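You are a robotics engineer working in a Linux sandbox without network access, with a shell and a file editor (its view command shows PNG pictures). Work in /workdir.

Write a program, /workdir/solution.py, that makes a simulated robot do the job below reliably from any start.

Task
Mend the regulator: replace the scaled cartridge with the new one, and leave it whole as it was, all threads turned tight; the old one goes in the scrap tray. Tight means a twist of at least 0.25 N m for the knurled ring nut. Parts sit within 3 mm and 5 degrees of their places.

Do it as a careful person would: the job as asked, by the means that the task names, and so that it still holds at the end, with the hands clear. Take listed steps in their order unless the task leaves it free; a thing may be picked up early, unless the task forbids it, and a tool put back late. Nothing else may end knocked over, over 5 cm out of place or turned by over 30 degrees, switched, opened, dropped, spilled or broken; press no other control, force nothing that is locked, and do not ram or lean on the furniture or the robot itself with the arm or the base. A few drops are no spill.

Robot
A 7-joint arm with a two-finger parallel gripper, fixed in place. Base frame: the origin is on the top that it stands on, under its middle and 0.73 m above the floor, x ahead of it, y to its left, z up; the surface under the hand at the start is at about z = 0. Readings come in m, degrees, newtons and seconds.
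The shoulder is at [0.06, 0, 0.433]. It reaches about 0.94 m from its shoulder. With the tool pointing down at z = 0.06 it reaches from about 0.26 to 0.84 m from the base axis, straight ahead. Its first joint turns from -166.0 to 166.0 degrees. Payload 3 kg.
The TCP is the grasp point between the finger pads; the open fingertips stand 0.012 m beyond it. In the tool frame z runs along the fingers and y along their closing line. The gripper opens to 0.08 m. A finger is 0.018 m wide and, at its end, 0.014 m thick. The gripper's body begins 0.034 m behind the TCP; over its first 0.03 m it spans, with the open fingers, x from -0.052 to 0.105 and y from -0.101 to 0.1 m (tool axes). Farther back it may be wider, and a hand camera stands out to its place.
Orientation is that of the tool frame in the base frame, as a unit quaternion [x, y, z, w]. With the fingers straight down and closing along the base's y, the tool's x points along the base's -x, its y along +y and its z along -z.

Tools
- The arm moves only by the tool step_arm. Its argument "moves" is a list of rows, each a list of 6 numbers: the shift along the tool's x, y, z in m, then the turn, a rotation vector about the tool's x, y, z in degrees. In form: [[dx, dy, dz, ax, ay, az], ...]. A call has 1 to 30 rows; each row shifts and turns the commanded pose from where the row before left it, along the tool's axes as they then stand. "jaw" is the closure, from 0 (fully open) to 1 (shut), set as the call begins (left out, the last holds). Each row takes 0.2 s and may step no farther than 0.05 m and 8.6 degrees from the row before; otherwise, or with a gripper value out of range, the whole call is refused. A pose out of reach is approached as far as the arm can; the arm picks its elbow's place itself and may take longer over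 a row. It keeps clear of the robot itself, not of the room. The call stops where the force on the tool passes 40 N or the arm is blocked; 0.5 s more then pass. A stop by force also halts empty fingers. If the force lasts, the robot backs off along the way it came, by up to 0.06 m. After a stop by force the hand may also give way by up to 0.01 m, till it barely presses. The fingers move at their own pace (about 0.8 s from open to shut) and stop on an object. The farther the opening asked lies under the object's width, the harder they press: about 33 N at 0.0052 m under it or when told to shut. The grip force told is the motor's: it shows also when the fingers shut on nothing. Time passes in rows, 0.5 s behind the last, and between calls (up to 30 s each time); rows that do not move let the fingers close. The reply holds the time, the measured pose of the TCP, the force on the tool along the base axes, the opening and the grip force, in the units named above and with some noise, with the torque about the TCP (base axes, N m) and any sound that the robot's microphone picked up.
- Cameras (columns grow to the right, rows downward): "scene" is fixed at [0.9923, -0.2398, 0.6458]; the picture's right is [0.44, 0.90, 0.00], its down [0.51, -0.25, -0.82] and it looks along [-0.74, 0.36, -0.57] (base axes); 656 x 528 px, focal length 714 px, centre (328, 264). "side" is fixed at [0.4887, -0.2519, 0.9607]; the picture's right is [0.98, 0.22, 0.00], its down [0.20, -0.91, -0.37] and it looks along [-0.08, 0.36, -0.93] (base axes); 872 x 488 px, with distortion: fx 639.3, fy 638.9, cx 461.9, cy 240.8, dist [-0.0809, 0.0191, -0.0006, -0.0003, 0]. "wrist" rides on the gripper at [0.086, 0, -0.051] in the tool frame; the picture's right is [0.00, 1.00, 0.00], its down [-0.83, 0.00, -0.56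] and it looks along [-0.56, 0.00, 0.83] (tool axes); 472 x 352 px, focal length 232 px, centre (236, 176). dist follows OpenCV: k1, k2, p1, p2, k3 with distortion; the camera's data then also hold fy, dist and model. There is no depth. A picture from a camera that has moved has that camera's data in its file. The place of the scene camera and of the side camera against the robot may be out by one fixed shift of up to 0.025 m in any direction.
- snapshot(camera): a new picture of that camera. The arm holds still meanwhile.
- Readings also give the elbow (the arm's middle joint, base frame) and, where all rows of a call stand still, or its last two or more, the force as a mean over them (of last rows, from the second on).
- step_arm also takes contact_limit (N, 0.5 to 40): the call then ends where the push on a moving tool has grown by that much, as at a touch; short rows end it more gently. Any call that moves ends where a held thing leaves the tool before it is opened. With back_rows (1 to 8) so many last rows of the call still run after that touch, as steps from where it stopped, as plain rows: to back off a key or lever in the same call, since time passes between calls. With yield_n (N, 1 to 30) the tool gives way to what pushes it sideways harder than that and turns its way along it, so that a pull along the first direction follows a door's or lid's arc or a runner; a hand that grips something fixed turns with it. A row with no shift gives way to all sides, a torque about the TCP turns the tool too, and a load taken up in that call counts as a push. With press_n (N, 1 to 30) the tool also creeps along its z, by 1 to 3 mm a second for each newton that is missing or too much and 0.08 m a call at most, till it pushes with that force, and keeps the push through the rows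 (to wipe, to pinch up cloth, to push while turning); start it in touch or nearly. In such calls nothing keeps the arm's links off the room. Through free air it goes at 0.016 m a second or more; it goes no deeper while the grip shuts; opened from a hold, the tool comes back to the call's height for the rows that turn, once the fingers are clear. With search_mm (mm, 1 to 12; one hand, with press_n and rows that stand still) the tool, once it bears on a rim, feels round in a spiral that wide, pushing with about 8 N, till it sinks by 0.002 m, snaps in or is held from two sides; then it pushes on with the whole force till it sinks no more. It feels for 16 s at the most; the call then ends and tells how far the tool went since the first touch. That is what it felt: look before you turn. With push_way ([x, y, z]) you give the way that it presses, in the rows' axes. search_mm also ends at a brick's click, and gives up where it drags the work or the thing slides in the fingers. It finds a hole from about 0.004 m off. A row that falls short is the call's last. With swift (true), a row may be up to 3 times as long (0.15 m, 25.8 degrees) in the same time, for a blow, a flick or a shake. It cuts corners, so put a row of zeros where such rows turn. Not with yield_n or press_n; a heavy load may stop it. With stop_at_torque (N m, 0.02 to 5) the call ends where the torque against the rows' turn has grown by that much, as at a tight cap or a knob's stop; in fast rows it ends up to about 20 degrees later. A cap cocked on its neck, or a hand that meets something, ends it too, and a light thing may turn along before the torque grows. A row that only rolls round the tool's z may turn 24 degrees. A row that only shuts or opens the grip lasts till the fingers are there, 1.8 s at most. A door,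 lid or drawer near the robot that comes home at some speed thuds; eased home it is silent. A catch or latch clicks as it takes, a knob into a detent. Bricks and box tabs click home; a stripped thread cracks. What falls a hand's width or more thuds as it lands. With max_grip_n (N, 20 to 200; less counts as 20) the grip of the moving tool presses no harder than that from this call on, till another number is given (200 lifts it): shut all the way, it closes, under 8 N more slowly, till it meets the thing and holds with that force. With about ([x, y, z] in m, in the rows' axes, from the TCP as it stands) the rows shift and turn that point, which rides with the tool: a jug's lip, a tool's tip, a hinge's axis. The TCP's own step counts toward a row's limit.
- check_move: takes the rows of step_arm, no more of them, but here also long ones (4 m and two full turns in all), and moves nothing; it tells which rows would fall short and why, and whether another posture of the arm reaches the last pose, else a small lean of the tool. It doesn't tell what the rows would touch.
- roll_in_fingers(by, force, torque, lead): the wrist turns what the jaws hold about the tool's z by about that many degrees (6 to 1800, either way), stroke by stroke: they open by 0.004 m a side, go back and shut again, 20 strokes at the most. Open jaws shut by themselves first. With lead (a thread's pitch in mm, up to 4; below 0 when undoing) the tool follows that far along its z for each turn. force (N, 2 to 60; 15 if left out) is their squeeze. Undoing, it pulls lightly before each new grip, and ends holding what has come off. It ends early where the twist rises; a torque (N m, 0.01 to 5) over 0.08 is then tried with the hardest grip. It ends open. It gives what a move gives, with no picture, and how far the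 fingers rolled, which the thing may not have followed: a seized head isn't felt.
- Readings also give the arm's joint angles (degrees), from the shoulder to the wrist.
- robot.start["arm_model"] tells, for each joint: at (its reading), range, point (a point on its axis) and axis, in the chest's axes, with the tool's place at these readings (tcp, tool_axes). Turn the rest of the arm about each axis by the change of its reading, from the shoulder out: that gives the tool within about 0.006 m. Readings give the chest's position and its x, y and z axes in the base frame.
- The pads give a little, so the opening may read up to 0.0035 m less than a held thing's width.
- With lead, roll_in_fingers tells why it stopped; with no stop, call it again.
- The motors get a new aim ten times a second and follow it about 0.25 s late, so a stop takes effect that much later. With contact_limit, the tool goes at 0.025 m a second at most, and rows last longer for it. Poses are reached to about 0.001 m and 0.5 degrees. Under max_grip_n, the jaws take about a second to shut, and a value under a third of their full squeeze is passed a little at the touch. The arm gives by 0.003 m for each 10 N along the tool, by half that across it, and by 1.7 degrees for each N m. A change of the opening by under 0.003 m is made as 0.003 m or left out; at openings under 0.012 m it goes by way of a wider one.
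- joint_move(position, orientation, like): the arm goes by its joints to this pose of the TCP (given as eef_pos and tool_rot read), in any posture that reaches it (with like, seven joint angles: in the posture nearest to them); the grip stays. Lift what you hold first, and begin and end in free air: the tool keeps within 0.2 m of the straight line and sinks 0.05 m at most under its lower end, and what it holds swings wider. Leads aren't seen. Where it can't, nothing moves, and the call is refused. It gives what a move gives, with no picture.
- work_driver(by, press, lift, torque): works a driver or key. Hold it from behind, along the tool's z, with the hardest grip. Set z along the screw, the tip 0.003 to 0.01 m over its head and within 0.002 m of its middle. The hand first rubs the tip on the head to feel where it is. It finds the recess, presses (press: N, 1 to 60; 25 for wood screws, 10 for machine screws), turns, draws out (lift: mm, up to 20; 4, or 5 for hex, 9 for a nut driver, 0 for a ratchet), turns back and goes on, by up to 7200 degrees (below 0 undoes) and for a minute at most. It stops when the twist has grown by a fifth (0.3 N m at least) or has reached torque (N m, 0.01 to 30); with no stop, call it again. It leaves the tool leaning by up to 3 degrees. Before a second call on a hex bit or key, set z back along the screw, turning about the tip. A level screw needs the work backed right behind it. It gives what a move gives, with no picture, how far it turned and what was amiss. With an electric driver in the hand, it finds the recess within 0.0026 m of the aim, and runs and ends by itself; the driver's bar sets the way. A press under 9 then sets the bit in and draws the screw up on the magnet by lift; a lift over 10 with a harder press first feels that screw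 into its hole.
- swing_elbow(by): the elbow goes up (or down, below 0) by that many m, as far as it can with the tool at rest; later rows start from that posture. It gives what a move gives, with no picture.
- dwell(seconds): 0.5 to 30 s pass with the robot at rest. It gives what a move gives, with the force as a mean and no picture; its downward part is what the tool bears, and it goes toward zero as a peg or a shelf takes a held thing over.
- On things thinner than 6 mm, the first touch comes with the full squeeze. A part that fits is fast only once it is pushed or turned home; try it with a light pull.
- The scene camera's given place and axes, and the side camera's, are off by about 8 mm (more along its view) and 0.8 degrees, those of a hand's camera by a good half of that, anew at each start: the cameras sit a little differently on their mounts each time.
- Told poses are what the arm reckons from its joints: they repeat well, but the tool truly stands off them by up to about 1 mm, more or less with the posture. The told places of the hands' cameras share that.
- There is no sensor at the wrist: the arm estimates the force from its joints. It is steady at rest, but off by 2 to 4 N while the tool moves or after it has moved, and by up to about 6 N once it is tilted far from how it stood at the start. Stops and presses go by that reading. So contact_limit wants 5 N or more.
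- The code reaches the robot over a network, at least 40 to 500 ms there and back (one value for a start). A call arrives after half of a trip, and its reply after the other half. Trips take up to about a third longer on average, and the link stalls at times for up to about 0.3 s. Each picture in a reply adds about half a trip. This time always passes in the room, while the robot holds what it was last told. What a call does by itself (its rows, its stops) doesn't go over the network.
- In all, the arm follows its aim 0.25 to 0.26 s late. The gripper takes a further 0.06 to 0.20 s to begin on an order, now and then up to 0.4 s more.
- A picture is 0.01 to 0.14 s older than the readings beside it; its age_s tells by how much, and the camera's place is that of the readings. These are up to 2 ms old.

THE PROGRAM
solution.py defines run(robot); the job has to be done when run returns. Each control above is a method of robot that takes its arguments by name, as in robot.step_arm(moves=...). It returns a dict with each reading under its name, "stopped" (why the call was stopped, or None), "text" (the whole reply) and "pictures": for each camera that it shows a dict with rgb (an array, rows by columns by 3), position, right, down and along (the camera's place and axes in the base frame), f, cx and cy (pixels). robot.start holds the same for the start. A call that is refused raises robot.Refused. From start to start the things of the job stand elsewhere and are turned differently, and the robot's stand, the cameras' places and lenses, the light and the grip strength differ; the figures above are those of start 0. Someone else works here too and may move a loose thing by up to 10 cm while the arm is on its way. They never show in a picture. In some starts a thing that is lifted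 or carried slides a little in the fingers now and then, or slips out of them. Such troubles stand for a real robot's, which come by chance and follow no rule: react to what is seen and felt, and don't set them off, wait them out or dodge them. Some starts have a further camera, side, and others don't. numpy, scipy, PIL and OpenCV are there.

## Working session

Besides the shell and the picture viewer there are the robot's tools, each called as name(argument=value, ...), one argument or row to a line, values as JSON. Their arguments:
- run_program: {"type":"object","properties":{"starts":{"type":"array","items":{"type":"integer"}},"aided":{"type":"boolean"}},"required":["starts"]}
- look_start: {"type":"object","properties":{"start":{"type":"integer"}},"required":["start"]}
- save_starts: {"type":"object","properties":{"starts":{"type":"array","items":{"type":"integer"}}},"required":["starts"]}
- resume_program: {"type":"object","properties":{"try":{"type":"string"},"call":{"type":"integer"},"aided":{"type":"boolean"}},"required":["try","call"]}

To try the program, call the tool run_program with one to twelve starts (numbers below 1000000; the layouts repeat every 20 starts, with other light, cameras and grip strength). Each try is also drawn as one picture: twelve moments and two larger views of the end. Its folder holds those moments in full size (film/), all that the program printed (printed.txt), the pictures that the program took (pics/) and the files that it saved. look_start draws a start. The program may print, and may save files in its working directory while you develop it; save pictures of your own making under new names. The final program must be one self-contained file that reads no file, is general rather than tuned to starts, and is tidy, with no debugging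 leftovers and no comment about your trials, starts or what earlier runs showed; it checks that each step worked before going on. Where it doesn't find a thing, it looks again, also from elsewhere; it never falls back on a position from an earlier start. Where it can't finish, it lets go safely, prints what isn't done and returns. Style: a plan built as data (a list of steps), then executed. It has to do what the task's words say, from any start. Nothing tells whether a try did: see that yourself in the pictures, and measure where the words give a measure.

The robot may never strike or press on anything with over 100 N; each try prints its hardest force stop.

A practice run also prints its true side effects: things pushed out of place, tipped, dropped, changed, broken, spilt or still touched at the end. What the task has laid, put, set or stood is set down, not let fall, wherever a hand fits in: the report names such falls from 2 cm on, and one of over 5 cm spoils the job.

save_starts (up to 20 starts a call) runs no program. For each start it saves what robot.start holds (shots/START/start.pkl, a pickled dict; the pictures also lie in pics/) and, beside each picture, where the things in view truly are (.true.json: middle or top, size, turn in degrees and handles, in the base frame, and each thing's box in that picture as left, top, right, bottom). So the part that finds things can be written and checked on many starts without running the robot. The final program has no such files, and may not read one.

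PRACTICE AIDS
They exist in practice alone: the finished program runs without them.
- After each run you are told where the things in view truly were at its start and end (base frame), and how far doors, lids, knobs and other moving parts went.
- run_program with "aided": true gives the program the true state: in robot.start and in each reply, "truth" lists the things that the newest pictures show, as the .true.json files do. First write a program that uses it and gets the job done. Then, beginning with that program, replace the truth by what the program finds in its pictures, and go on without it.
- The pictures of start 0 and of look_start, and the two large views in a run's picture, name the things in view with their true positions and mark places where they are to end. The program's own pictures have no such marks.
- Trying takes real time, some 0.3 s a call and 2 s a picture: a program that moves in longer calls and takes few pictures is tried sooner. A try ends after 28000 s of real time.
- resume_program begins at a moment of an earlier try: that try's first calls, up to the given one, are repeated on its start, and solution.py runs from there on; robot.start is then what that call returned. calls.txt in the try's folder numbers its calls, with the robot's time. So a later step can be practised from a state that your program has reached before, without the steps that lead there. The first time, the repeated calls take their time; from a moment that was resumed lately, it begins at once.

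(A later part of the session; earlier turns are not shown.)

```bash
cd /workdir && cat src/62_carry.py src/64_job.py src/70_plan.py
```

```text
# ---------------------------------------------------------------- carrying parts

LEANS = (0, 8, 15, 22, 30, 40, -10, -18, 50, 62)
TURNS = np.array([0, 30, -30, 60, -60, 90, -90, 135, -135, 180])


def approach_opening(thing):
    return PARTS[thing.name].width + 0.018


def righting(thing, holds, leans):
    """For holds taken at some leans: the leans at which to let go so that the part ends nearer to upright,
    and the tilt that is left after that."""
    part = PARTS[thing.name]
    upright = np.degrees(np.arctan2(holds[:, 0, 2], -holds[:, 2, 2]))
    if part.reversible:
        middle = (min(LEANS) + max(LEANS)) / 2
        upright = middle + wrapped(2 * (upright - middle)) / 2
    best = np.clip(upright, min(LEANS), max(LEANS))
    left, now = np.abs(upright - best), np.abs(wrapped(upright - leans))
    useful = (left <= part.righting) | (now > 120) & (left < 105)
    return np.where(useful, best, leans), np.where(useful, left, 180)


class Carrier(Scout):
    """Takes parts and sets them down."""

    def __init__(self, robot):
        super().__init__(robot)
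        self.blocked = []  # spots where a part would not go down

    def rate(self, tools, thing, headroom):
        """The room round tool poses and on the way down to them."""
        room = self.cell.room(np.concatenate(raised(tools[None], np.array([[0], [headroom / 2], [headroom]]))),
                              approach_opening(thing), [thing])
        return room.reshape(3, -1).min(0)

    def grips(self, thing):
        """Tool poses whose fingers close across a part, and for each the rank of its lean."""
        part, axis = PARTS[thing.name], thing.pose[:3, 2]
        point = thing.place + part.grip * axis
        sink = part.sink if tilt(thing.pose) < 30 else min(0.006, point[2] - self.cell.level - 2 * MM)
        headings, ranks = grid(HEADINGS + bearing(axis) * (thing.where == "astray"), np.arange(len(LEANS))).T
        leans = np.take(LEANS, ranks.astype(int))
        tools = pose(point + np.outer(tip_depth(leans) - sink, UP)) @ pointing(headings, leans)
        across = np.abs(tools[:, :3, 1] @ axis) < 0.14
        return tools[across], ranks[across]

    def spots(self, thing, where):
        """Points to set a part's foot on, the handiest first."""
        regulator = self.cell["regulator"]
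        if where == "regulator":
            below = self.cell.stack()[-1] if thing.name in ("spring seat", "spring", "spring button") else regulator
            return [np.r_[below.place[:2], self.cell.seat(thing.name)[2, 3]]]
        if where == "tray":
            spots = moved(self.cell["tray"].pose, [(0, 0, 0.004), (0.015, 0, 0.004), (-0.015, 0, 0.004)])
        else:
            spots = moved(regulator.pose, grid(np.arange(-0.26, 0.27, 0.02), np.arange(-0.22, 0.21, 0.02), [0.0]))
            free = self.cell.distance(spots + 0.02 * UP, self.cell.besides(thing), False) > 0.07
            spots = spots[free & (length(spots) > 0.4) & (length(spots) < 0.72)]
            spots = spots[np.argsort(length(spots - regulator.place))]
            spots = [spot for spot in spots if all(length(spot - other) > 0.06 for other in self.blocked)]
            spots = spots[:12] + spots[12:100:8]
        return spots

    def releases(self, thing, where, hold, heading, lean):
        """Tool poses, one for each of TURNS, that set a part down at the origin; the first leaves it turned as it should be."""
        tool = pointing(heading, lean)
        resting = replace(thing, pose=tool @ hold, shape=shape_at(thing.name, where))
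        foot = resting.place if tilt(resting.pose) < 1 else np.r_[resting.middle[:2], resting.bottom]
        tool, turn = pose(-foot) @ tool, 0
        if where == "regulator":
            turn = bearing(self.cell["regulator"].pose[:3, 0]) - bearing(resting.pose[:3, 0])
        elif where == "bench":
            lowest = [(moved(tool, balls[:, :3])[:, 2] - balls[:, 3]).min() - margin
                      for balls, margin in ((hand_balls(), CLEAR + MM), (finger_balls(0), MM))]
            tool = raised(tool, max(-min(lowest), 0))
        return turned("z", turn + TURNS) @ tool

    def choose_release(self, thing, where, holds, headings, leans, merits):
        """Which of some holds to use and where to let go of it, or None."""
        tools = np.concatenate([self.releases(thing, where, *stance) for stance in zip(holds, headings, leans)])
        costs = np.tile(np.abs(TURNS) * 0.02 * MM + (TURNS != 0) * (0.02 if where == "regulator" else 0), len(holds))
        fallback = None
        for spot in self.spots(thing, where):
            placed = pose(spot) @ tools
            headroom = self.cell.headroom(replace(thing, pose=placed[0] @ holds[0]), self.cell.besides(thing))
            room = self.rate(placed, thing, headroom)
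            merit = np.minimum(self.merit(placed, room), np.repeat(merits, len(TURNS))) - costs
            choice = np.argmax(np.where(room >= CLEAR, merit, -np.inf))
            if room[choice] >= 2 * CLEAR or room[choice] >= CLEAR and thing.where == "astray":
                return choice // len(TURNS), placed[choice]
            if room[choice] >= CLEAR and fallback is None:
                fallback = choice // len(TURNS), placed[choice]
        return fallback

    def choose_grip(self, thing, where):
        """The tool poses in which to take a part and to let it go."""
        grips, ranks = self.grips(thing)
        holds = np.array([centred(hold, PARTS[thing.name].grip) for hold in inverse(grips) @ thing.pose])
        headings, leans = stance(grips)
        room = self.rate(grips, thing, self.cell.headroom(thing, self.cell.besides(thing)))
        if where != "tray":
            leans, left = righting(thing, holds, leans)
            ranks = ranks + len(LEANS) * np.round(left / 5)
        for least in (CLEAR, CLEAR / 2):
            for rank in np.unique(ranks[room >= least]):
                some = np.flatnonzero((ranks == rank) & (room >= least))
                found = self.choose_release(thing, where, holds[some], headings[some], leans[some],
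                                            self.merit(grips[some], room[some]))
                if found:
                    return grips[some[found[0]]], found[1]
        raise Trouble(f"there is no room to take the {thing.name} to the {where}")

    def take(self, thing, where):
        """Lifts a part. Gives the pose in which it is to be set down."""
        (grip, release), believed = self.choose_grip(thing, where), thing.place
        headroom = self.cell.headroom(replace(thing, shape=SHAPES[thing.name]), self.cell.besides(thing))
        self.travel(raised(grip, 0.055), approach_opening(thing))
        picture = self.look()
        if thing.where == "regulator":
            self.eyes.align(picture)
            self.eyes.locate(thing, picture, 0)
        elif thing.where == "bench":
            thing.known = self.eyes.locate(thing, picture)
        if self.cell.lost():
            raise Setback("something has been moved")
        grip = pose(thing.place - believed) @ grip
        self.arm.follow([raised(grip, 0.05)] + line(raised(grip, 0.05), grip, 0.005), contact_limit=TOUCH)
        met = self.arm.tool[2, 3] - grip[2, 3]
        if met < 0.004 and self.arm.reply["stopped"]:
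            self.arm.move(raised(self.arm.aim, MM))
        if met >= 0.004 or abs(self.arm.set_jaws(0) - PARTS[thing.name].width) > 0.003:
            thing.known = False
            raise Setback(f"the fingers did not get round the {thing.name}")
        origin = replace(thing)
        self.eyes.note_hold(thing)
        self.arm.load = self.arm.opening
        if self.arm.move(raised(self.arm.aim, headroom), 0.005, contact_limit=1.5 * TOUCH):
            self.arm.move(grip, 0.004, contact_limit=TOUCH)
            thing.pose, thing.where, thing.shape, thing.known = origin.pose, origin.where, origin.shape, origin.where == "regulator"
            raise Stuck(f"the {thing.name} does not come away")
        target = release @ thing.pose
        target[:3, 3] = (release @ centred(inverse(grip) @ origin.pose, PARTS[thing.name].grip))[:3, 3]
        slide = self.eyes.check_hold(thing, self.eyes.picture())
        if slide:
            self.arm.move(raised(self.arm.aim, slide), 0.005, contact_limit=1.5 * TOUCH)
        return target

    def retarget(self, thing, where):
        """A fresh pose in which to set down a part that is already in the hand."""
        holds, (heading, lean) = thing.pose[None], stance(self.arm.aim)
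        leans = [lean] if where == "tray" else righting(thing, holds, lean)[0]
        found = self.choose_release(thing, where, holds, [heading], leans, [ROOMY])
        return found and found[1] @ thing.pose

    def put(self, thing, where, target):
        headroom = self.cell.headroom(replace(thing, pose=target), self.cell.besides())
        self.travel(raised(target @ inverse(thing.pose), headroom))
        picture = self.look()
        self.eyes.check_hold(thing, picture)
        if where != "bench":
            support = self.cell[where]
            believed = support.place
            if where == "regulator":
                self.eyes.align(picture)
            elif not self.eyes.locate(support, picture) and support not in self.trusted:
                support.known = False
            target = pose(support.place - believed) @ target
        if self.cell.lost():
            raise Setback("something has been moved")
        self.lower(thing, where, target)
        standing = tilt(target) < 1 and target[2, 3] < self.spots(thing, where)[0][2] + 0.003
        thing.pose, thing.where, thing.shape = target, where, shape_at(thing.name, where)
        self.arm.set_jaws(approach_opening(thing) + 0.01 * (not standing))
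        self.arm.move(raised(self.arm.aim, 0.055), 0.015)
        self.arm.trim()
        picture = self.look()
        if where == "regulator":
            self.eyes.align(picture)
        thing.known = standing and self.eyes.locate(thing, picture, 0 if where == "regulator" else 0.008)

    def lower(self, thing, where, target):
        """Brings a held part down till it bears on its place."""
        def short():
            return (self.arm.tool @ thing.pose - target)[2, 3]

        tool = target @ inverse(thing.pose)
        over = raised(tool, self.arm.aim[2, 3] - tool[2, 3])
        self.arm.move(over)
        self.arm.move(raised(tool, -0.005), 0.004, contact_limit=TOUCH)
        self.log("down", round(short() / MM, 1), ((self.arm.tool - tool)[:2, 3] / MM).round(1))
        if short() > 0.002:
            self.eyes.check_hold(thing, self.eyes.picture())
        if short() > 0.002 and where == "regulator":
            self.arm.follow([self.arm.aim] * 2, press_n=9, search_mm=2, push_way=(-self.arm.tool[2, :3]).tolist())
            self.arm.aim = self.arm.tool
            self.log("search", round(short() / MM, 1), ((self.arm.tool - tool)[:2, 3] / MM).round(1))
            self.arm.move(raised(tool, self.arm.tool[2, 3] - tool[2, 3] + 0.0003), 0.001)
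        if where == "regulator" and abs(short()) > 0.0025 or short() > 0.008:
            self.blocked.append(target[:3, 3])
            raise Setback(f"the {thing.name} does not go down to its place")

    def log(self, *words):
        pass


# ---------------------------------------------------------------- the job

NUT_GRIP_HEIGHT, NUT_GRIP_LEAN, NUT_GRIP_SHORT = 0.089, 60, 0.0045
NUT_WIDTH, PITCH, THREAD = 0.0545, 0.002, 3 * 360
TIGHT = 0.5  # N m, twice what is asked
TRIES = 12


class Job(Carrier):
    """The steps that the plan is made of."""

    def __init__(self, robot):
        super().__init__(robot)
        self.nut_turned = 0.0  # degrees from tight
        self.stack_seen = True

    def do(self, action, *arguments):
        """Works at a step till it says that it is done, and recovers from setbacks."""
        self.trusted, self.setbacks = [], 0
        for _ in range(3 * TRIES):
            try:
                if action != "survey" and self.cell.lost():
                    self.rise()
                    self.find(self.cell.lost()[0])
                elif getattr(self, action)(*arguments):
                    return
            except Setback as setback:
                self.setbacks += 1
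                self.log("setback", str(setback))
                if self.setbacks == TRIES:
                    raise
                self.recover()
        raise Trouble("the parts do not stay where they are put")

    def recover(self):
        self.stack_seen = False
        for thing in self.cell.at("hand") if not self.arm.load else ():
            thing.pose, thing.where, thing.known = self.arm.tool @ thing.pose, "astray", False
            thing.pose[2, 3] = self.cell.level
        if not self.arm.load:
            self.arm.set_jaws(min(self.arm.opening + 0.02, FULL_OPENING))
        self.rise()

    def give_up(self):
        """Sets down what the hand holds and takes the hand clear."""
        for thing in self.cell.at("hand") if self.arm.load else ():
            try:
                self.carry(thing, "bench")
            except Trouble:
                self.arm.load = None
                self.arm.move(raised(self.arm.aim, -self.arm.aim[2, 3]), 0.005, contact_limit=TOUCH)
        self.arm.set_jaws(min(self.arm.opening + 0.02, FULL_OPENING))
        self.rise()

    # ---- the parts

    def move(self, name, where):
        """One carry toward having a part at a place. Tells whether it is there."""
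        thing, held, astray = self.cell[name], self.cell.at("hand"), self.cell.at("astray")
        stack = self.cell.stack()[1:]
        if held:
            self.carry(held[0], where if held[0] is thing and (where == "tray" or self.setbacks % 3 == 1) else "bench")
        elif astray:
            top = max(astray, key=lambda other: other.middle[2])
            self.carry(top, "tray" if top.name == "old cartridge" else "bench")
        elif where != "regulator":
            if thing.where == where:
                return True
            self.carry(*((stack[-1], "bench") if thing in stack[:-1] else (thing, where)))
        elif not self.stack_seen:
            self.check_stack()
        else:
            wanted = [self.cell[other] for other in STACK[:STACK.index(name) + 1]]
            if stack == wanted:
                return True
            self.carry(*((wanted[len(stack)], "regulator") if stack == wanted[:len(stack)] else (stack[-1], "bench")))
        return False

    def carry(self, thing, where):
        try:
            target = self.retarget(thing, where) if thing.where == "hand" else self.take(thing, where)
        except Stuck:
            if thing.name != "bonnet" or thing.where != "regulator":
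                raise
            self.recover()
            self.nut_turned -= 270
            self.unscrew()
            return
        if target is None and where != "bench":
            return self.carry(thing, "bench")
        if target is None:
            raise Trouble(f"there is no room to set the {thing.name} down")
        self.put(thing, where, target)

    def check_stack(self):
        """Makes sure of the topmost part in the regulator, and so of those under it."""
        for top in self.cell.stack()[1:][-1:]:
            for picture in self.view(top.middle, 0.16):
                self.eyes.align(picture)
                top.known = self.eyes.locate(top, picture, 0) or top in self.trusted
        self.stack_seen = not self.cell.lost()

    # ---- the ring nut

    def nut_grip(self, heading):
        rise = np.clip(self.nut_turned, 0, THREAD) / 360 * PITCH
        centre = raised(self.cell["regulator"].pose, NUT_GRIP_HEIGHT + rise)[:3, 3]
        return pose(centre) @ turned("z", heading) @ pose((NUT_GRIP_SHORT, 0, 0)) @ pointing(0, NUT_GRIP_LEAN)

    def nut_window(self):
        """The two headings between which the hand can swing round the nut."""
        headings = np.arange(0, 360, 5.0)
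        grips = self.nut_grip(headings)
        room = np.minimum(*(self.cell.room(grips @ pose((0, 0, -back)), FULL_OPENING, self.cell.stack()) for back in (0, 0.05)))
        q = self.cell.kinematics.solve(grips)[0]
        room[np.abs(q - np.roll(q, 1, 0)).max(1) > 15] = 0
        for needed, steps in ((2 * CLEAR, 24), (2 * CLEAR, 18), (CLEAR, 18), (CLEAR, 12), (CLEAR, 6)):
            windows = (np.arange(len(headings))[:, None] + np.arange(steps + 1)) % len(headings)
            twist = np.where(room[windows].min(1) >= needed, np.abs(q[windows, 4]).max(1), np.inf)
            if np.isfinite(twist.min()):
                return headings[twist.argmin()], headings[twist.argmin()] + 5 * steps
        raise Trouble("there is no room to swing the hand round the ring nut")

    def reach_nut(self, heading):
        grip = self.nut_grip(heading)
        self.travel(grip @ pose((0, 0, -0.05)), FULL_OPENING)
        if self.arm.move(grip, 0.005, contact_limit=10):
            raise Setback("something is in the way at the ring nut")

    def leave_nut(self):
        self.arm.move(self.arm.aim @ pose((0, 0, -0.05)), 0.02, opening=FULL_OPENING)

    def swing(self, start, end, step, pitch=0.0, **options):
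        """Swings the hand round the nut. Gives the heading reached, and why it stopped short, or None."""
        headings = np.linspace(start, end, int(abs(end - start) / step) + 2)[1:]
        stop = self.arm.follow(list(raised(self.nut_grip(headings), (headings - start) / 360 * pitch)), **options)
        return end + wrapped(stance(self.arm.tool)[0] - end), stop

    def stroke(self, start, end, step, **options):
        """Grips the nut, turns it from one heading toward another and lets go."""
        if abs(self.arm.set_jaws(0) - NUT_WIDTH) > 0.003:
            raise Setback("the fingers did not close on the ring nut")
        reached, stop = self.swing(start, end, step, PITCH, **options)
        self.nut_turned += reached - start
        self.arm.set_jaws(0.072)
        return reached, stop

    def unscrew(self):
        """Turns the ring nut off its thread. Lifting the bonnet shows whether it is free."""
        first, last = self.nut_window()
        self.reach_nut(first)
        while True:
            reached, stop = self.stroke(first, last, 7.5)
            if stop:
                raise Setback(f"the ring nut would not turn: {stop}")
            if self.nut_turned > THREAD + 45:
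                break
            if self.swing(reached, first, 7.5)[1]:
                raise Setback("something is in the way at the ring nut")
        self.nut_turned = THREAD
        self.cell["bonnet"].shape = shape_at("bonnet", "regulator")
        self.leave_nut()
        return True

    def tighten(self):
        """Turns the ring nut on till it holds against the twist in a fresh grip, too."""
        first, last = self.nut_window()
        self.reach_nut(last)
        while self.nut_turned > -THREAD:
            reached, stop = self.stroke(last, first, 4, stop_at_torque=TIGHT)
            if stop and last - reached < 20:
                self.log("tight", round(self.nut_turned), round(last - reached), stop)
                self.cell["bonnet"].shape = SHAPES["bonnet"]
                self.leave_nut()
                return True
            if self.swing(reached, last, 7.5)[1]:
                raise Setback("something is in the way at the ring nut")
        raise Trouble("the ring nut does not get tight")

    def inspect(self):
        """A last look from well above."""
        self.view(raised(self.cell["regulator"].pose, 0.08)[:3, 3], 0.3)
        return True


# ---------------------------------------------------------------- the plan

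PLAN = [
    ("survey",),
    ("unscrew",),
    ("move", "bonnet", "bench"),
    ("move", "spring button", "bench"),
    ("move", "spring", "bench"),
    ("move", "spring seat", "bench"),
    ("move", "slip ring", "bench"),
    ("move", "old cartridge", "tray"),
    ("move", "new cartridge", "regulator"),
    ("move", "slip ring", "regulator"),
    ("move", "spring seat", "regulator"),
    ("move", "spring", "regulator"),
    ("move", "spring button", "regulator"),
    ("move", "bonnet", "regulator"),
    ("tighten",),
    ("inspect",),
]


def run(robot):
    job = Job(robot)
    for number, step in enumerate(PLAN):
        try:
            job.do(*step)
        except (Trouble, robot.Refused) as trouble:
            print(f"Stopped: {trouble}.")
            print("Not done:", "; ".join(" ".join(step) for step in PLAN[number:]))
            with suppress(Trouble, robot.Refused):
                job.give_up()
            return
    print("Done: the new cartridge is fitted, the ring nut is tight and the old cartridge is in the scrap tray.")
```

```bash
cd /workdir && cat dev/debug.py dev/log.py dev/data.py dev/ov.py; cat runs/023_start3/log.txt | cut -c1-220
```

```text
import pickle, time, traceback, builtins
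_run = run
_LOG, _TXT, _STEP = [], [], [None]


def note(*w):
    _TXT.append(" ".join(map(str, w)).replace("np.float64", ""))


def print(*w):
    note(*w)
    t = _TXT[-1]
    builtins.print(t[:50] if t.startswith("Not done") else "Done" if t.startswith("Done") else t[:600])


class _Spy:
    def __init__(self, robot):
        self._r = robot
        self.start, self.Refused = robot.start, robot.Refused
        self.n = 0
        self.job = None

    def __getattr__(self, name):
        f = getattr(self._r, name)

        def call(**kw):
            r = f(**kw)
            self.n += 1
            e = {k: v for k, v in r.items() if k != "pictures"}
            e.update(n=self.n, call=name, kw=kw, step=_STEP[0])
            if self.job is not None:
                e["aim"] = self.job.arm.aim.copy()
                if name == "snapshot":
                    e["things"] = {k: (t.pose.copy(), t.where, t.known) for k, t in self.job.cell.things.items()}
                    e["mount"] = self.job.eyes.mount.copy()
            _LOG.append(e)
            if r.get("stopped") and not any(k in kw for k in ("contact_limit", "stop_at_torque", "search_mm")) and "left" not in r["stopped"]:
                print("   STOP", self.n, r["stopped"][:60], r["eef_pos"], r["opening"])
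            return r
        return call


_init = Job.__init__


def _job_init(self, robot):
    _init(self, robot)
    robot.job = self


def _log(self, *w):
    loud = w[0] in ("setback", "search")
    (print if loud else note)("  ", self.arm.robot.n, *([_STEP[0][1:]] if loud else []), *[x[:60] if isinstance(x, str) else x for x in w])


def _traced(cls, name, tell):
    f = getattr(cls, name)

    def g(self, *a, **k):
        t = time.process_time()
        r = f(self, *a, **k)
        tell(self, r, time.process_time() - t, *a)
        return r
    setattr(cls, name, g)


def _st(thing):
    return thing.name, getattr(thing, "stats", ""), (thing.place * 1e3).round(1), "tilt", round(float(tilt(thing.pose)), 1)


Job.__init__ = _job_init
Carrier.log = _log
_traced(Eyes, "search", lambda s, r, t, thing, pics, *a: note("     ", s.robot.n, "search", len(pics), r, *_st(thing), "cpu", round(t)))
_traced(Eyes, "locate", lambda s, r, t, thing, *a: note("     ", s.robot.n, "locate", r, *_st(thing)))
_traced(Eyes, "calibrate", lambda s, r, t, *a: note("     ", s.robot.n, "calibrate", *_st(s.cell["regulator"]), (inverse(s.bracket) @ s.mount)[:3, 3].round(4)))
_traced(Eyes, "check_hold", lambda s, r, t, thing, *a: (print if r else note)("     ", s.robot.n, "slide", round(r * 1e3, 1), thing.name, thing.stats))
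_traced(Scout, "find", lambda s, r, t, thing, *a: (note if _STEP[0] == ("survey",) else print)("   ", s.arm.robot.n, "found", thing.where, *_st(thing)))
_traced(Carrier, "choose_grip", lambda s, r, t, thing, where: note("   ", s.arm.robot.n, "grip", thing.name, np.round(stance(r[0])), "->", where, np.round(stance(r[1])), r[1][:3, 3].round(3), "cpu", round(t, 1)))
_do = Job.do


def _job_do(self, *step):
    _STEP[0] = step
    t = time.process_time()
    try:
        _do(self, *step)
    finally:
        note(*step, "call", self.arm.robot.n, "t", round(self.arm.reply["time_s"]), "cpu", round(time.process_time() - t), [round(x) for x in self.arm.reply["joint angles"]])


Job.do = _job_do


def run(robot):
    try:
        _run(_Spy(robot))
    except Exception:
        print(traceback.format_exc()[-600:])
    open("log.txt", "w").write("\n".join(_TXT))
    pickle.dump(_LOG, open("log.pkl", "wb"))
import sys,pickle,glob,numpy as np; np.set_printoptions(suppress=True)
sys.path.insert(0,'/workdir')
for f in sorted(glob.glob('/workdir/src/[01]*.py')): exec(open(f).read())
L=pickle.load(open(glob.glob(f'/workdir/runs/{sys.argv[1]}')[0]+'/log.pkl','rb'))
a,b=int(sys.argv[2]),int(sys.argv[3])
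for e in L:
    if not a<=e['n']<=b: continue
    if 'eef_pos' not in e:
        print(e['n'],'snap',[(t['name'].split()[-1],t['centre'],t['yaw'],t['tilt']) for t in e.get('truth',[]) if 'centre' in t and any(k in t['name'] for k in sys.argv[4:])]); continue
    T=pose(e['eef_pos'],Rotation.from_quat(e['tool_rot']).as_matrix()); kw={k:(len(v) if k=='moves' else v) for k,v in e['kw'].items()}
    print(e['n'],*[f'{k[:4]}={v if not isinstance(v,float) else round(v,2)}' for k,v in kw.items() if k!='push_way'],e['eef_pos'],np.round(stance(T),1),'err',((T-e['aim'])[:3,3]*1e3).round(1),'F',e['force'],'M',e['moment'][2],e['opening'],(e['stopped'] or '')[:50],*[l[:80] for l in e['text'].split('\n') if 'sound' in l or 'heard' in l])
import sys,pickle,glob,json,numpy as np,cv2
sys.path.insert(0,'/workdir')
TRUE = {"old cartridge": "scaled cartridge", "new cartridge": "new cartridge", "slip ring": "slip ring", "spring seat": "spring seat",
        "spring": "steel spring", "spring button": "spring button", "bonnet": "regulator bonnet"}
import cell as _c
def runlog(d):
    L=pickle.load(open(d+'/log.pkl','rb'))
    fs=[f for f in sorted(glob.glob(d+'/pics/*_wrist.png')) if '/000_' not in f]
    S=[e for e in L if e['call']=='snapshot' and e['kw']['camera']=='wrist']
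    last=None; k=0
    for e in L:
        if 'eef_pos' in e:
            last=e
            if e.get('stopped') and 'left' in e['stopped'] and len(fs)>len(S): k+=1
        elif e['call']=='snapshot' and e['kw']['camera']=='wrist':
            e['file']=fs[k]; k+=1; e['last']=last; e['T']={t['name']:t for t in e.get('truth',[])}
            if '/021_' in d or '/022_' in d: e['OLD']=1
    return L,S
# overlay helper
import sys; sys.path.insert(0,'/workdir')
import glob,json
for f in sorted(glob.glob('/workdir/src/*.py')): exec(compile(open(f).read(),f,'exec'))
import cell
E0=np.load('/workdir/v/e0.npy')
def camT(p,e=E0):
    return pose(p['position'],Rotation.from_matrix(np.array([p['right'],p['down'],p['along']]).T).as_matrix())@nudge(e)
def overlay(f,bodies,crop,sc=4,e=E0,gain=1.5):
    p=cell.load(f); C=camT(p,e); x0,y0,x1,y1=crop
    uv=grid(np.arange(y0*sc,y1*sc),np.arange(x0*sc,x1*sc))[:,::-1]; uv=(uv+.5)/sc
    d=np.c_[(uv-[p['cx'],p['cy']])/p['f'],np.ones(len(uv))]@C[:3,:3].T
    best=np.full(len(d),np.inf); lab=np.zeros(len(d),int); k=0
    for sh,T in bodies:
        I=inverse(T); o=moved(I,C[None,:3,3])[0]; dd=d@I[:3,:3].T
        for s in sh:
            k+=1; t=s.hit(o,dd); m=t<best; best[m]=t[m]; lab[m]=k
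    lab=lab.reshape((y1-y0)*sc,-1)
    im=cv2.resize(np.clip(p['rgb'][y0:y1,x0:x1,::-1]*gain,0,255).astype(np.uint8),None,fx=sc,fy=sc,interpolation=cv2.INTER_CUBIC)
    ed=np.zeros(lab.shape,bool); ed[1:]|=lab[1:]!=lab[:-1]; ed[:,1:]|=lab[:,1:]!=lab[:,:-1]
    yy,xx=np.mgrid[:lab.shape[0],:lab.shape[1]]; ed&=((yy//3+xx//3)%2==0)
    im[ed]=(255,255,0); return im
def tile(ims,cols,out='/workdir/v/a.jpg'):
    H=max(i.shape[0] for i in ims);W=max(i.shape[1] for i in ims)
    ims=[cv2.copyMakeBorder(i,0,H-i.shape[0],0,W-i.shape[1],0) for i in ims]
    while len(ims)%cols: ims.append(np.zeros_like(ims[0]))
    cv2.imwrite(out,np.vstack([np.hstack(ims[i:i+cols]) for i in range(0,len(ims),cols)]),[1,90])
exec(open('/workdir/dev/data.py').read())
np.set_printoptions(suppress=True,linewidth=200)
WRIST_CAMERA = pose((0.086, 0, -0.051), np.array([[0, 1, 0], [-0.826, 0, -0.564], [-0.564, 0, 0.826]]).T); WRIST_CAMERA[:3,:3]=Rotation.from_matrix(WRIST_CAMERA[:3,:3]).as_matrix()
def mkpic(data,l,mount=WRIST_CAMERA):
    return Picture(data,pose(l['eef_pos'],(camera_pose(data)@inverse(WRIST_CAMERA))[:3,:3]),l['opening'],mount)
def pic(e,mount=WRIST_CAMERA): return mkpic(cell.load(e['file']),e['last'],mount)
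def leaf_pose(t): return pose(np.array(t['centre'])*(1,1,0))@turned('z',t['yaw'])@pose((.101,-.0775,0))
def show(p,thing,others,reach=2,size=420,gain=None):
    px,nr,_,a,b=p.outline(thing,others); _,_,off=p.edges(thing,others,reach)
    c=p.project(moved(thing.pose,thing.corners)); 
    if len(px): c=px
    lo=np.maximum(c.min(0)-8,0).astype(int); hi=np.minimum(c.max(0)+8,p.size).astype(int)
    if (hi-lo).min()<4: return np.zeros((10,10,3),np.uint8)
    im=p.rgb[lo[1]:hi[1],lo[0]:hi[0],::-1]; sc=size/max(hi-lo); im=im*(gain or 230/np.percentile(im,98))
    im=cv2.resize(np.clip(im,0,255).astype(np.uint8),None,fx=sc,fy=sc,interpolation=cv2.INTER_CUBIC)
    for q,n,o in zip(px,nr,off):
        P=lambda x:tuple(np.round(((x-lo+.5)*sc-.5)*16).astype(int))
        if np.isfinite(o): cv2.line(im,P(q),P(q+n*o),(255,0,255),1,8,4)
        cv2.circle(im,P(q),10,(255,255,0) if np.isfinite(o) else (0,0,255),-1,8,4)
    return im
def world(e,G):
    """things of a logged snapshot, from truth where seen"""
    W={}; G0=e['things']['regulator'][0]; dG=pose((G-G0)[:3,3]*(1,1,0)); l=e['last']; tool=pose(l['eef_pos'],Rotation.from_quat(l['tool_rot']).as_matrix())
    for n,(T,where) in e['things'].items():
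        T=tool@T if where=='hand' else T; t=e['T'].get(TRUE.get(n)); 
        if t and t['tilt']<3: T=dG@pose(np.array(t['centre'])-(0,0,PARTS[n].height/2))@turned('z',t['yaw']) if where=='hand' else dG@pose((*t['centre'][:2],T[2,3]))@turned('z',t['yaw'])
        elif t: continue
        elif n!='stand': T=dG@T
        if n=='leaflet' and 'truth' in e and 'OLD' in e: T=T@pose((.101,-.0775,0))
        W[n]=Thing(n,T,where,STAND if n=='stand' else None)
        if n=='bonnet' and 'knurled ring nut' in e['T']: W[n].shape=bonnet_shape(round((e['T']['knurled ring nut']['foot_top_z'][0]-T[2,3])*1e3))
    W['regulator'].pose=G
    return W
def observations(name,pat='02[12]*',near=.2,skip=1):
    M=pickle.load(open('/workdir/v/mounts.pkl','rb')); obs=[]
    for d in M:
        L,S=runlog(d)
        for e in S:
            if e['step'][0]=='survey' and name in PARTS and name!='new cartridge': continue
            W=world(e,M[d][1])
            if name not in W or (name in TRUE and TRUE[name] not in e['T']): continue
            c=np.array(json.load(open(e['file'][:-4]+'.json'))['position'])
            if length(c-W[name].place)<near: obs.append((e,M[d][0],W))
    return obs[::skip]
def eyes_for(W,mount):
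    c=Cell.__new__(Cell); c.things=W; ey=Eyes.__new__(Eyes); ey.cell=c; ey.mount=mount; return ey
      2 search 2 True regulator [0.81 1.57 1.  ] [4.567e+02 1.067e+02 2.000e-01] tilt 0.0 cpu 2
      4 search 1 True leaflet [0.81 1.08 0.6 ] [317.  363.1   0.5] tilt 0.0 cpu 0
    4 found bench leaflet [0.81 1.08 0.6 ] [317.  363.1   0.5] tilt 0.0
      15 calibrate regulator 0.9392778993435449 [450.5 104.9   0.9] tilt 0.0 [-0.0025 -0.0016 -0.0058]
      15 search 6 True leaflet [0.74 1.53 0.37] [312.2 364.2   0.9] tilt 0.0 cpu 2
      15 search 6 True tray [0.57 2.56 0.73] [363.  231.2   0.9] tilt 0.0 cpu 3
    15 found bench tray [0.57 2.56 0.73] [363.  231.2   0.9] tilt 0.0
      15 search 6 True new cartridge [0.86 1.97 0.81] [534.7 275.7   1.5] tilt 0.2 cpu 6
      21 search 3 True new cartridge [0.9  1.55 1.  ] [536.  277.5   1.8] tilt 0.2 cpu 4
    21 found bench new cartridge [0.9  1.55 1.  ] [535.9 277.4   0.9] tilt 0.0
survey call 21 t 48 cpu 20 [14, 34, 14, 125, -21, 23, -62]
unscrew call 63 t 174 cpu 0 [33, 42, 2, 114, -35, 80, -15]
    63 grip bonnet [60. -0.] -> bench [60. -0.] [ 0.451 -0.015  0.053] cpu 0.4
      65 locate True bonnet [0.95 1.5  1.  ] [450.9 105.3  87.9] tilt 0.0
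      70 slide 0.0 bonnet (np.float32(0.61), np.float32(0.61))
      72 slide 0.0 bonnet (np.float32(0.6), np.float32(0.6))
   74 down -0.2 [0.2 0.2]
      77 locate True bonnet [0.89 1.91 1.  ] [451.1 -15.3   0.9] tilt 0.1
move bonnet bench call 77 t 197 cpu 2 [-3, 22, 0, 154, -1, 3, -62]
    77 grip spring button [45. -0.] -> bench [45. -0.] [ 0.551 -0.014  0.016] cpu 0.4
      79 locate True spring button [0.98 2.62 1.  ] [450.7 104.9 128.9] tilt 0.0
      84 slide 0.0 spring button (np.float32(0.72), np.float32(0.72))
      86 slide 0.0 spring button (np.float32(0.81), np.float32(0.81))
   88 down 0.1 [-0.1 -0. ]
      91 locate True spring button [0.94 2.53 1.  ] [551.3 -14.1   0.9] tilt 0.4
move spring button bench call 91 t 220 cpu 1 [-3, 36, 1, 134, -4, 10, -44]
    91 grip spring [90. -0.] -> bench [90. -0.] [0.61  0.205 0.024] cpu 0.5
      93 locate True spring [0.68 2.08 1.  ] [450.9 106.   94.9] tilt 0.0
      98 slide 0.0 spring (np.float32(0.76), np.float32(0.76))
      100 slide 0.0 spring (np.float32(0.67), np.float32(0.67))
   102 down -0.0 [0.5 0.1]
      105 locate True spring [0.78 2.15 1.  ] [611.2 205.    0.9] tilt 0.1
move spring bench call 105 t 243 cpu 1 [9, 44, 10, 114, -18, 24, -58]
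    105 grip spring seat [105.  -0.] -> bench [105.  -0.] [0.631 0.046 0.019] cpu 0.5
      107 locate True spring seat [0.74 0.62 0.78] [450.9 105.7  82.9] tilt 0.0
      112 slide 0.0 spring seat (np.float32(0.38), np.float32(0.38))
      114 slide 0.0 spring seat (np.float32(0.72), np.float32(0.72))
   116 down 0.5 [0.4 0.1]
      119 locate True spring seat [0.94 1.94 1.  ] [631.2  46.1   0.9] tilt 0.1
move spring seat bench call 119 t 266 cpu 1 [-8, 43, 11, 117, -21, 22, -86]
    119 grip slip ring [120.  -0.] -> bench [120.  -0.] [ 0.511 -0.094  0.014] cpu 0.4
      121 locate True slip ring [0.95 2.61 0.86] [450.9 105.3  78.9] tilt 0.0
      126 slide 0.0 slip ring (np.float32(0.55), np.float32(0.56))
      128 slide 0.0 slip ring (np.float32(0.74), np.float32(0.74))
   130 down 0.1 [-0.2  0.1]
      133 locate True slip ring [1.   2.68 1.  ] [510.7 -93.6   0.9] tilt 0.0
move slip ring bench call 133 t 289 cpu 1 [-25, 35, 8, 138, -29, 9, -110]
    133 grip old cartridge [165.  -0.] -> tray [165.  -0.] [0.363 0.231 0.068] cpu 0.4
      135 locate True old cartridge [0.78 1.01 0.93] [449.5 105.3  35.9] tilt 0.0
      140 slide 0.0 old cartridge (np.float32(0.62), np.float32(0.62))
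      142 slide 0.0 old cartridge (np.float32(0.66), np.float32(0.66))
      142 locate True tray [0.73 2.54 0.82] [360.8 232.7   0.9] tilt 0.0
   144 down -0.1 [0.5 0.5]
      147 locate True old cartridge [0.89 1.89 1.  ] [361.4 233.1   4.9] tilt 0.0
move old cartridge tray call 147 t 311 cpu 2 [7, 21, 20, 153, -46, 10, -93]
    147 grip new cartridge [150.  -0.] -> regulator [146.  -0.] [0.45  0.105 0.099] cpu 0.3
      149 locate True new cartridge [0.96 1.32 1.  ] [535.5 277.9   0.9] tilt 0.0
      154 slide 0.0 new cartridge (np.float32(0.79), np.float32(0.79))
      156 slide 0.0 new cartridge (np.float32(0.79), np.float32(0.79))
   158 down -0.1 [-0.2 -0.1]
      161 locate True new cartridge [0.9  1.15 0.93] [450.2 105.2  35.9] tilt 0.1
move new cartridge regulator call 161 t 332 cpu 1 [-18, 17, 26, 153, -31, 14, -108]
    161 grip slip ring [150.  -0.] -> regulator [150.  -0.] [0.45  0.105 0.092] cpu 0.3
      163 locate True slip ring [0.98 2.6  1.  ] [510.7 -93.8   0.9] tilt 0.0
      168 slide 0.0 slip ring (np.float32(0.73), np.float32(0.73))
      170 slide 0.0 slip ring (np.float32(0.78), np.float32(0.78))
   172 down -0.3 [-0.3  0.1]
      175 locate True slip ring [0.98 2.43 0.86] [449.7 105.2  78.9] tilt 0.2
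move slip ring regulator call 175 t 355 cpu 1 [-20, 18, 27, 152, -35, 14, -109]
    175 grip spring seat [150.  -0.] -> regulator [150.   0.] [0.45  0.105 0.101] cpu 0.4
      177 locate True spring seat [0.98 1.54 1.  ] [630.9  46.    0.9] tilt 0.1
      182 slide 0.0 spring seat (np.float32(0.71), np.float32(0.71))
      184 slide 0.0 spring seat (np.float32(0.74), np.float32(0.74))
   186 down -0.2 [ 0.2 -0.2]
      189 locate True spring seat [0.79 1.04 0.78] [449.9 105.5  82.9] tilt 0.0
move spring seat regulator call 189 t 376 cpu 1 [-23, 17, 31, 153, -34, 15, -110]
    189 grip spring [165.  -0.] -> regulator [165.   0.] [0.45  0.106 0.118] cpu 0.4
      191 locate True spring [0.75 1.84 1.  ] [610.8 204.5   0.9] tilt 0.1
      196 slide 0.0 spring (np.float32(0.68), np.float32(0.68))
      198 slide 0.0 spring (np.float32(0.58), np.float32(0.58))
   200 down -0.5 [0.1 0.2]
      203 locate True spring [0.83 1.31 1.  ] [449.4 105.6  94.9] tilt 0.0
move spring regulator call 203 t 398 cpu 1 [-31, 15, 39, 153, -32, 18, -127]
    203 grip spring button [150.  -0.] -> regulator [150.  -0.] [0.449 0.106 0.144] cpu 0.3
      205 locate True spring button [0.98 2.66 1.  ] [550.8 -14.2   0.9] tilt 0.4
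      210 slide 0.0 spring button (np.float32(0.64), np.float32(0.64))
      212 slide 0.0 spring button (np.float32(0.74), np.float32(0.74))
   214 down 0.3 [ 0.6 -0. ]
      217 locate True spring button [0.95 2.42 1.  ] [450.1 106.  128.9] tilt 0.2
move spring button regulator call 217 t 421 cpu 1 [-36, 8, 47, 155, -17, 20, -123]
    217 grip bonnet [135.  -0.] -> regulator [135.  -0.] [0.45  0.105 0.14 ] cpu 0.4
      219 locate True bonnet [0.89 2.03 1.  ] [450.4 -15.1   0.9] tilt 0.1
      224 slide 0.0 bonnet (np.float32(0.59), np.float32(0.59))
      226 slide 0.0 bonnet (np.float32(0.61), np.float32(0.61))
   228 down -0.0 [0.5 0.4]
      231 locate True bonnet [0.82 1.4  1.  ] [450.7 105.4  87.9] tilt 0.2
move bonnet regulator call 231 t 447 cpu 2 [-41, 10, 51, 154, -23, 21, -103]
   293 tight -6 14 stopped in row 5: the torque grew by the amount asked; the c
tighten call 294 t 622 cpu 0 [10, 50, 23, 104, -39, 92, -4]
inspect call 296 t 624 cpu 0 [-14, -9, 31, 149, -3, 52, -27]
Done: the new cartridge is fitted, the ring nut is tight and the old cartridge is in the scrap tray.
```

```bash
cd /workdir && ls runs/023_start3 runs/023_start3/film | head -50; cp -r src bak/src_ctx4_start
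```

```text
runs/023_start3:
calls.txt
film
film.png
log.pkl
log.txt
pics
printed.txt
solution.py

runs/023_start3/film:
00_0s.png
01_42s.png
02_73s.png
03_97s.png
04_120s.png
05_155s.png
06_209s.png
07_263s.png
08_330s.png
09_414s.png
10_522s.png
11_624s.png
```

run_program(
  starts=[0,1,5,6,8,9],
)

```text
start 0: the program ran to its end; ended at 526 s after 279 calls; force stops 0; side effects: none; picture: runs/024_start0/film.png
truly, at the start (base frame, m): new cartridge middle [0.608, 0.185, 0.039], turned -19.0 degrees; regulator bonnet middle [0.5, 0.055, 0.124], turned 0.0 degrees; knurled ring nut middle [0.5, 0.055, 0.08], turned 0.0 degrees; scrap top [0.237, 0.132, 0.004], turned 16.0 degrees; regulator leaflet middle [0.255, 0.358, 0.133], turned 2.0 degrees
truly, at the end (base frame, m): new cartridge middle [0.5, 0.055, 0.074], turned -22.0 degrees; slip ring middle [0.5, 0.056, 0.083], turned 0.0 degrees; spring seat middle [0.501, 0.055, 0.091], turned 0.0 degrees; steel spring middle [0.501, 0.056, 0.114], turned 0.0 degrees; spring button middle [0.48, 0.175, 0.009], turned 0.0 degrees; regulator bonnet middle [0.501, -0.066, 0.037], turned 0.0 degrees; knurled ring nut middle [0.5, -0.065, 0.017], turned 112.0 degrees; scaled cartridge middle [0.254, 0.136, 0.043], turned 0.0 degrees; scrap top [0.237, 0.132, 0.004], turned 16.0 degrees; scrap tray middle [0.237, 0.132, 0.015], turned 16.0 degrees; regulator leaflet middle [0.255, 0.358, 0.133], turned 2.0 degrees
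   163 ('slip ring', 'regulator') setback something has been moved
    176 found tray old cartridge [0.78 1.43 1.  ] [254.5 135.8   5.1] tilt 1.2
   222 ('spring button', 'regulator') setback the arm stopped on its way: out of reach
   227 ('spring button', 'regulator') setback the arm stopped on its way: out of reach
   232 ('spring button', 'regulator') setback the arm stopped on its way: out of reach
   237 ('spring button', 'regulator') setback the arm stopped on its way: out of reach
   242 ('spring button', 'regulator') setback the arm stopped on its way: out of reach
   247 ('spring button', 'regulator') setback the arm stopped on its way: out of reach
   252 ('spring button', 'regulator') setback the arm stopped on its way: out of reach
   257 ('spring button', 'regulator') setback the arm stopped on its way: out of reach
   262 ('spring button', 'regulator') setback the arm stopped on its way: out of reach
   267 ('spring button', 'regulator') setback the arm stopped on its way: out of reach
   272 ('spring button', 'regulator') setback the arm stopped on its way: out of reach
   277 ('spring button', 'regulator') setback the arm stopped on its way: out of reach
Stopped: the arm stopped on its way: out of reach.
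Not done: move spring button regulator; move bonne

start 1: the program ran to its end; ended at 721 s after 290 calls; force stops 0; side effects: none; picture: runs/024_start1/film.png
truly, at the start (base frame, m): new cartridge middle [0.278, 0.519, 0.039], turned 166.0 degrees; regulator bonnet middle [0.244, 0.393, 0.124], turned 45.0 degrees; knurled ring nut middle [0.244, 0.393, 0.08], turned 45.0 degrees; scrap top [0.043, 0.361, 0.004], turned 78.0 degrees; regulator leaflet middle [-0.053, 0.57, 0.133], turned 42.0 degrees; scrap tray middle [0.043, 0.361, 0.015], turned 78.0 degrees
truly, at the end (base frame, m): new cartridge middle [0.244, 0.392, 0.074], turned -148.0 degrees; regulator bonnet middle [0.244, 0.392, 0.124], turned 45.0 degrees; knurled ring nut middle [0.244, 0.393, 0.08], turned 151.0 degrees; scaled cartridge middle [0.043, 0.363, 0.043], turned 45.0 degrees; scrap top [0.043, 0.361, 0.004], turned 78.0 degrees; scrap tray middle [0.043, 0.361, 0.015], turned 78.0 degrees
   216 ('spring button', 'regulator') search -0.2 [2.2 0.2]
Done

start 5: the program ran to its end; ended at 73 s after 22 calls; force stops 0; side effects: none; picture: runs/024_start5/film.png
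truly, at the start (base frame, m): new cartridge middle [0.346, 0.082, 0.039], turned 27.0 degrees; regulator bonnet middle [0.205, 0.25, 0.124], turned -90.0 degrees; knurled ring nut middle [0.205, 0.25, 0.08], turned -90.0 degrees; scrap top [0.265, 0.519, 0.004], turned -65.0 degrees; regulator leaflet middle [0.509, 0.41, 0.133], turned -91.0 degrees; scrap tray middle [0.265, 0.519, 0.015], turned -65.0 degrees
truly, at the end (base frame, m): new cartridge middle [0.346, 0.082, 0.039], turned 27.0 degrees; regulator bonnet middle [0.205, 0.25, 0.124], turned -90.0 degrees; knurled ring nut middle [0.205, 0.25, 0.08], turned -90.0 degrees; scrap top [0.265, 0.519, 0.004], turned -65.0 degrees
   STOP 20 stopped in row 25: the arm was blocked (forearm on something [0.3686, 0.0688, 0.3857] 0.0799
   20 () setback the arm stopped on its way: stopped in row 25: the arm was b
(self, action)(*arguments):
         ~~~~~~~~~~~~~~~~~~~~~^^^^^^^^^^^^
  File "solution.py", line 1106, in survey
    self.find_regulator(regulator)
    ~~~~~~~~~~~~~~~~~~~^^^^^^^^^^^
  File "solution.py", line 1127, in find_regulator
    pictures, ahead = [self.eyes.picture(self.arm.reply)], bearing(self.arm.tool[:3, 3])
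                       ~~~~~~~~~~~~~~~~~^^^^^^^^^^^^^^^^
  File "solution.py", line 940, in picture
    data = (reply or self.robot.snapshot(camera="wrist"))["pictures"]["wrist"]
           ~~~~~~~~~~~~~~~~~~~~~~~~~~~~~~~~~~~~~~~~~~~~~~~~~~~~~~~~~~^^^^^^^^^
KeyError: 'wrist'

start 6: the program ran to its end; ended at 732 s after 353 calls; force stops 0; side effects: none; picture: runs/024_start6/film.png
truly, at the start (base frame, m): new cartridge middle [0.344, 0.482, 0.039], turned -136.0 degrees; regulator bonnet middle [0.244, 0.463, 0.124], turned 45.0 degrees; knurled ring nut middle [0.244, 0.463, 0.08], turned 45.0 degrees; scrap top [0.036, 0.332, 0.004], turned 69.0 degrees
truly, at the end (base frame, m): new cartridge middle [0.244, 0.463, 0.074], turned -83.0 degrees; regulator bonnet middle [0.244, 0.463, 0.124], turned 45.0 degrees; knurled ring nut middle [0.244, 0.463, 0.08], turned 146.0 degrees; scaled cartridge middle [0.042, 0.348, 0.043], turned 45.0 degrees; scrap top [0.036, 0.332, 0.004], turned 69.0 degrees; scrap tray middle [0.036, 0.332, 0.015], turned 69.0 degrees
   149 ('new cartridge', 'regulator') setback something has been moved
    162 found bench new cartridge [0.87 1.38 1.  ] [ 3.548e+02  4.307e+02 -1.000e-01] tilt 0.0
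   212 ('spring', 'regulator') setback the part slipped out of the fingers
    226 found astray spring [0.69 1.78 1.  ] [ 98.6 691.7  12.1] tilt 89.4
    251 found bench spring [0.77 1.98 1.  ] [ 2.232e+02  6.220e+02 -1.000e-01] tilt 0.0
      276 slide 1.5 spring button (np.float32(0.31), np.float32(0.77))
      288 slide 2.0 bonnet (np.float32(0.25), np.float32(0.66))
Done

start 8: the program ran to its end; ended at 734 s after 343 calls; force stops 0; side effects: none; picture: runs/024_start8/film.png
truly, at the start (base frame, m): new cartridge middle [0.504, -0.335, 0.039], turned -171.0 degrees; regulator bonnet middle [0.357, -0.209, 0.124], turned -45.0 degrees; knurled ring nut middle [0.357, -0.209, 0.08], turned -45.0 degrees; scrap top [0.257, 0.01, 0.004], turned -37.0 degrees; scrap tray middle [0.257, 0.01, 0.015], turned -37.0 degrees
truly, at the end (base frame, m): new cartridge middle [0.357, -0.208, 0.074], turned 144.0 degrees; regulator bonnet middle [0.357, -0.209, 0.124], turned -45.0 degrees; knurled ring nut middle [0.357, -0.209, 0.08], turned 57.0 degrees; scaled cartridge middle [0.27, 0.0, 0.043], turned -45.0 degrees; scrap top [0.257, 0.01, 0.004], turned -37.0 degrees; scrap tray middle [0.257, 0.01, 0.015], turned -37.0 degrees
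   193 ('spring seat', 'regulator') setback the part slipped out of the fingers
    206 found astray spring seat [0.9  1.74 0.98] [ 455.3 -163.    11.9] tilt 179.6
   214 ('spring seat', 'regulator') setback the part slipped out of the fingers
    228 found bench spring seat [0.93 1.86 1.  ] [ 4.679e+02 -1.776e+02 -2.000e-01] tilt 0.0
   272 ('spring button', 'regulator') search -0.8 [ 2.1 -0. ]
Done

start 9: the program ran to its end; ended at 680 s after 302 calls; force stops 0; side effects: none; picture: runs/024_start9/film.png
truly, at the start (base frame, m): new cartridge middle [0.532, 0.129, 0.039], turned 138.0 degrees; regulator bonnet middle [0.5, 0.205, 0.124], turned 0.0 degrees; knurled ring nut middle [0.5, 0.205, 0.08], turned 0.0 degrees; scrap top [0.363, 0.348, 0.004], turned -13.0 degrees; scrap tray middle [0.363, 0.348, 0.015], turned -13.0 degrees
truly, at the end (base frame, m): new cartridge middle [0.5, 0.205, 0.073], turned 142.0 degrees; regulator bonnet middle [0.501, 0.205, 0.124], turned 0.0 degrees; knurled ring nut middle [0.5, 0.205, 0.08], turned 101.0 degrees; scaled cartridge middle [0.36, 0.349, 0.043], turned 0.0 degrees; scrap top [0.363, 0.348, 0.004], turned -13.0 degrees; scrap tray middle [0.363, 0.348, 0.015], turned -13.0 degrees
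   188 ('spring seat', 'regulator') search -0.2 [-0.2 -0.4]
   219 ('spring button', 'regulator') search -0.3 [-1.2 -0.3]
Done
```

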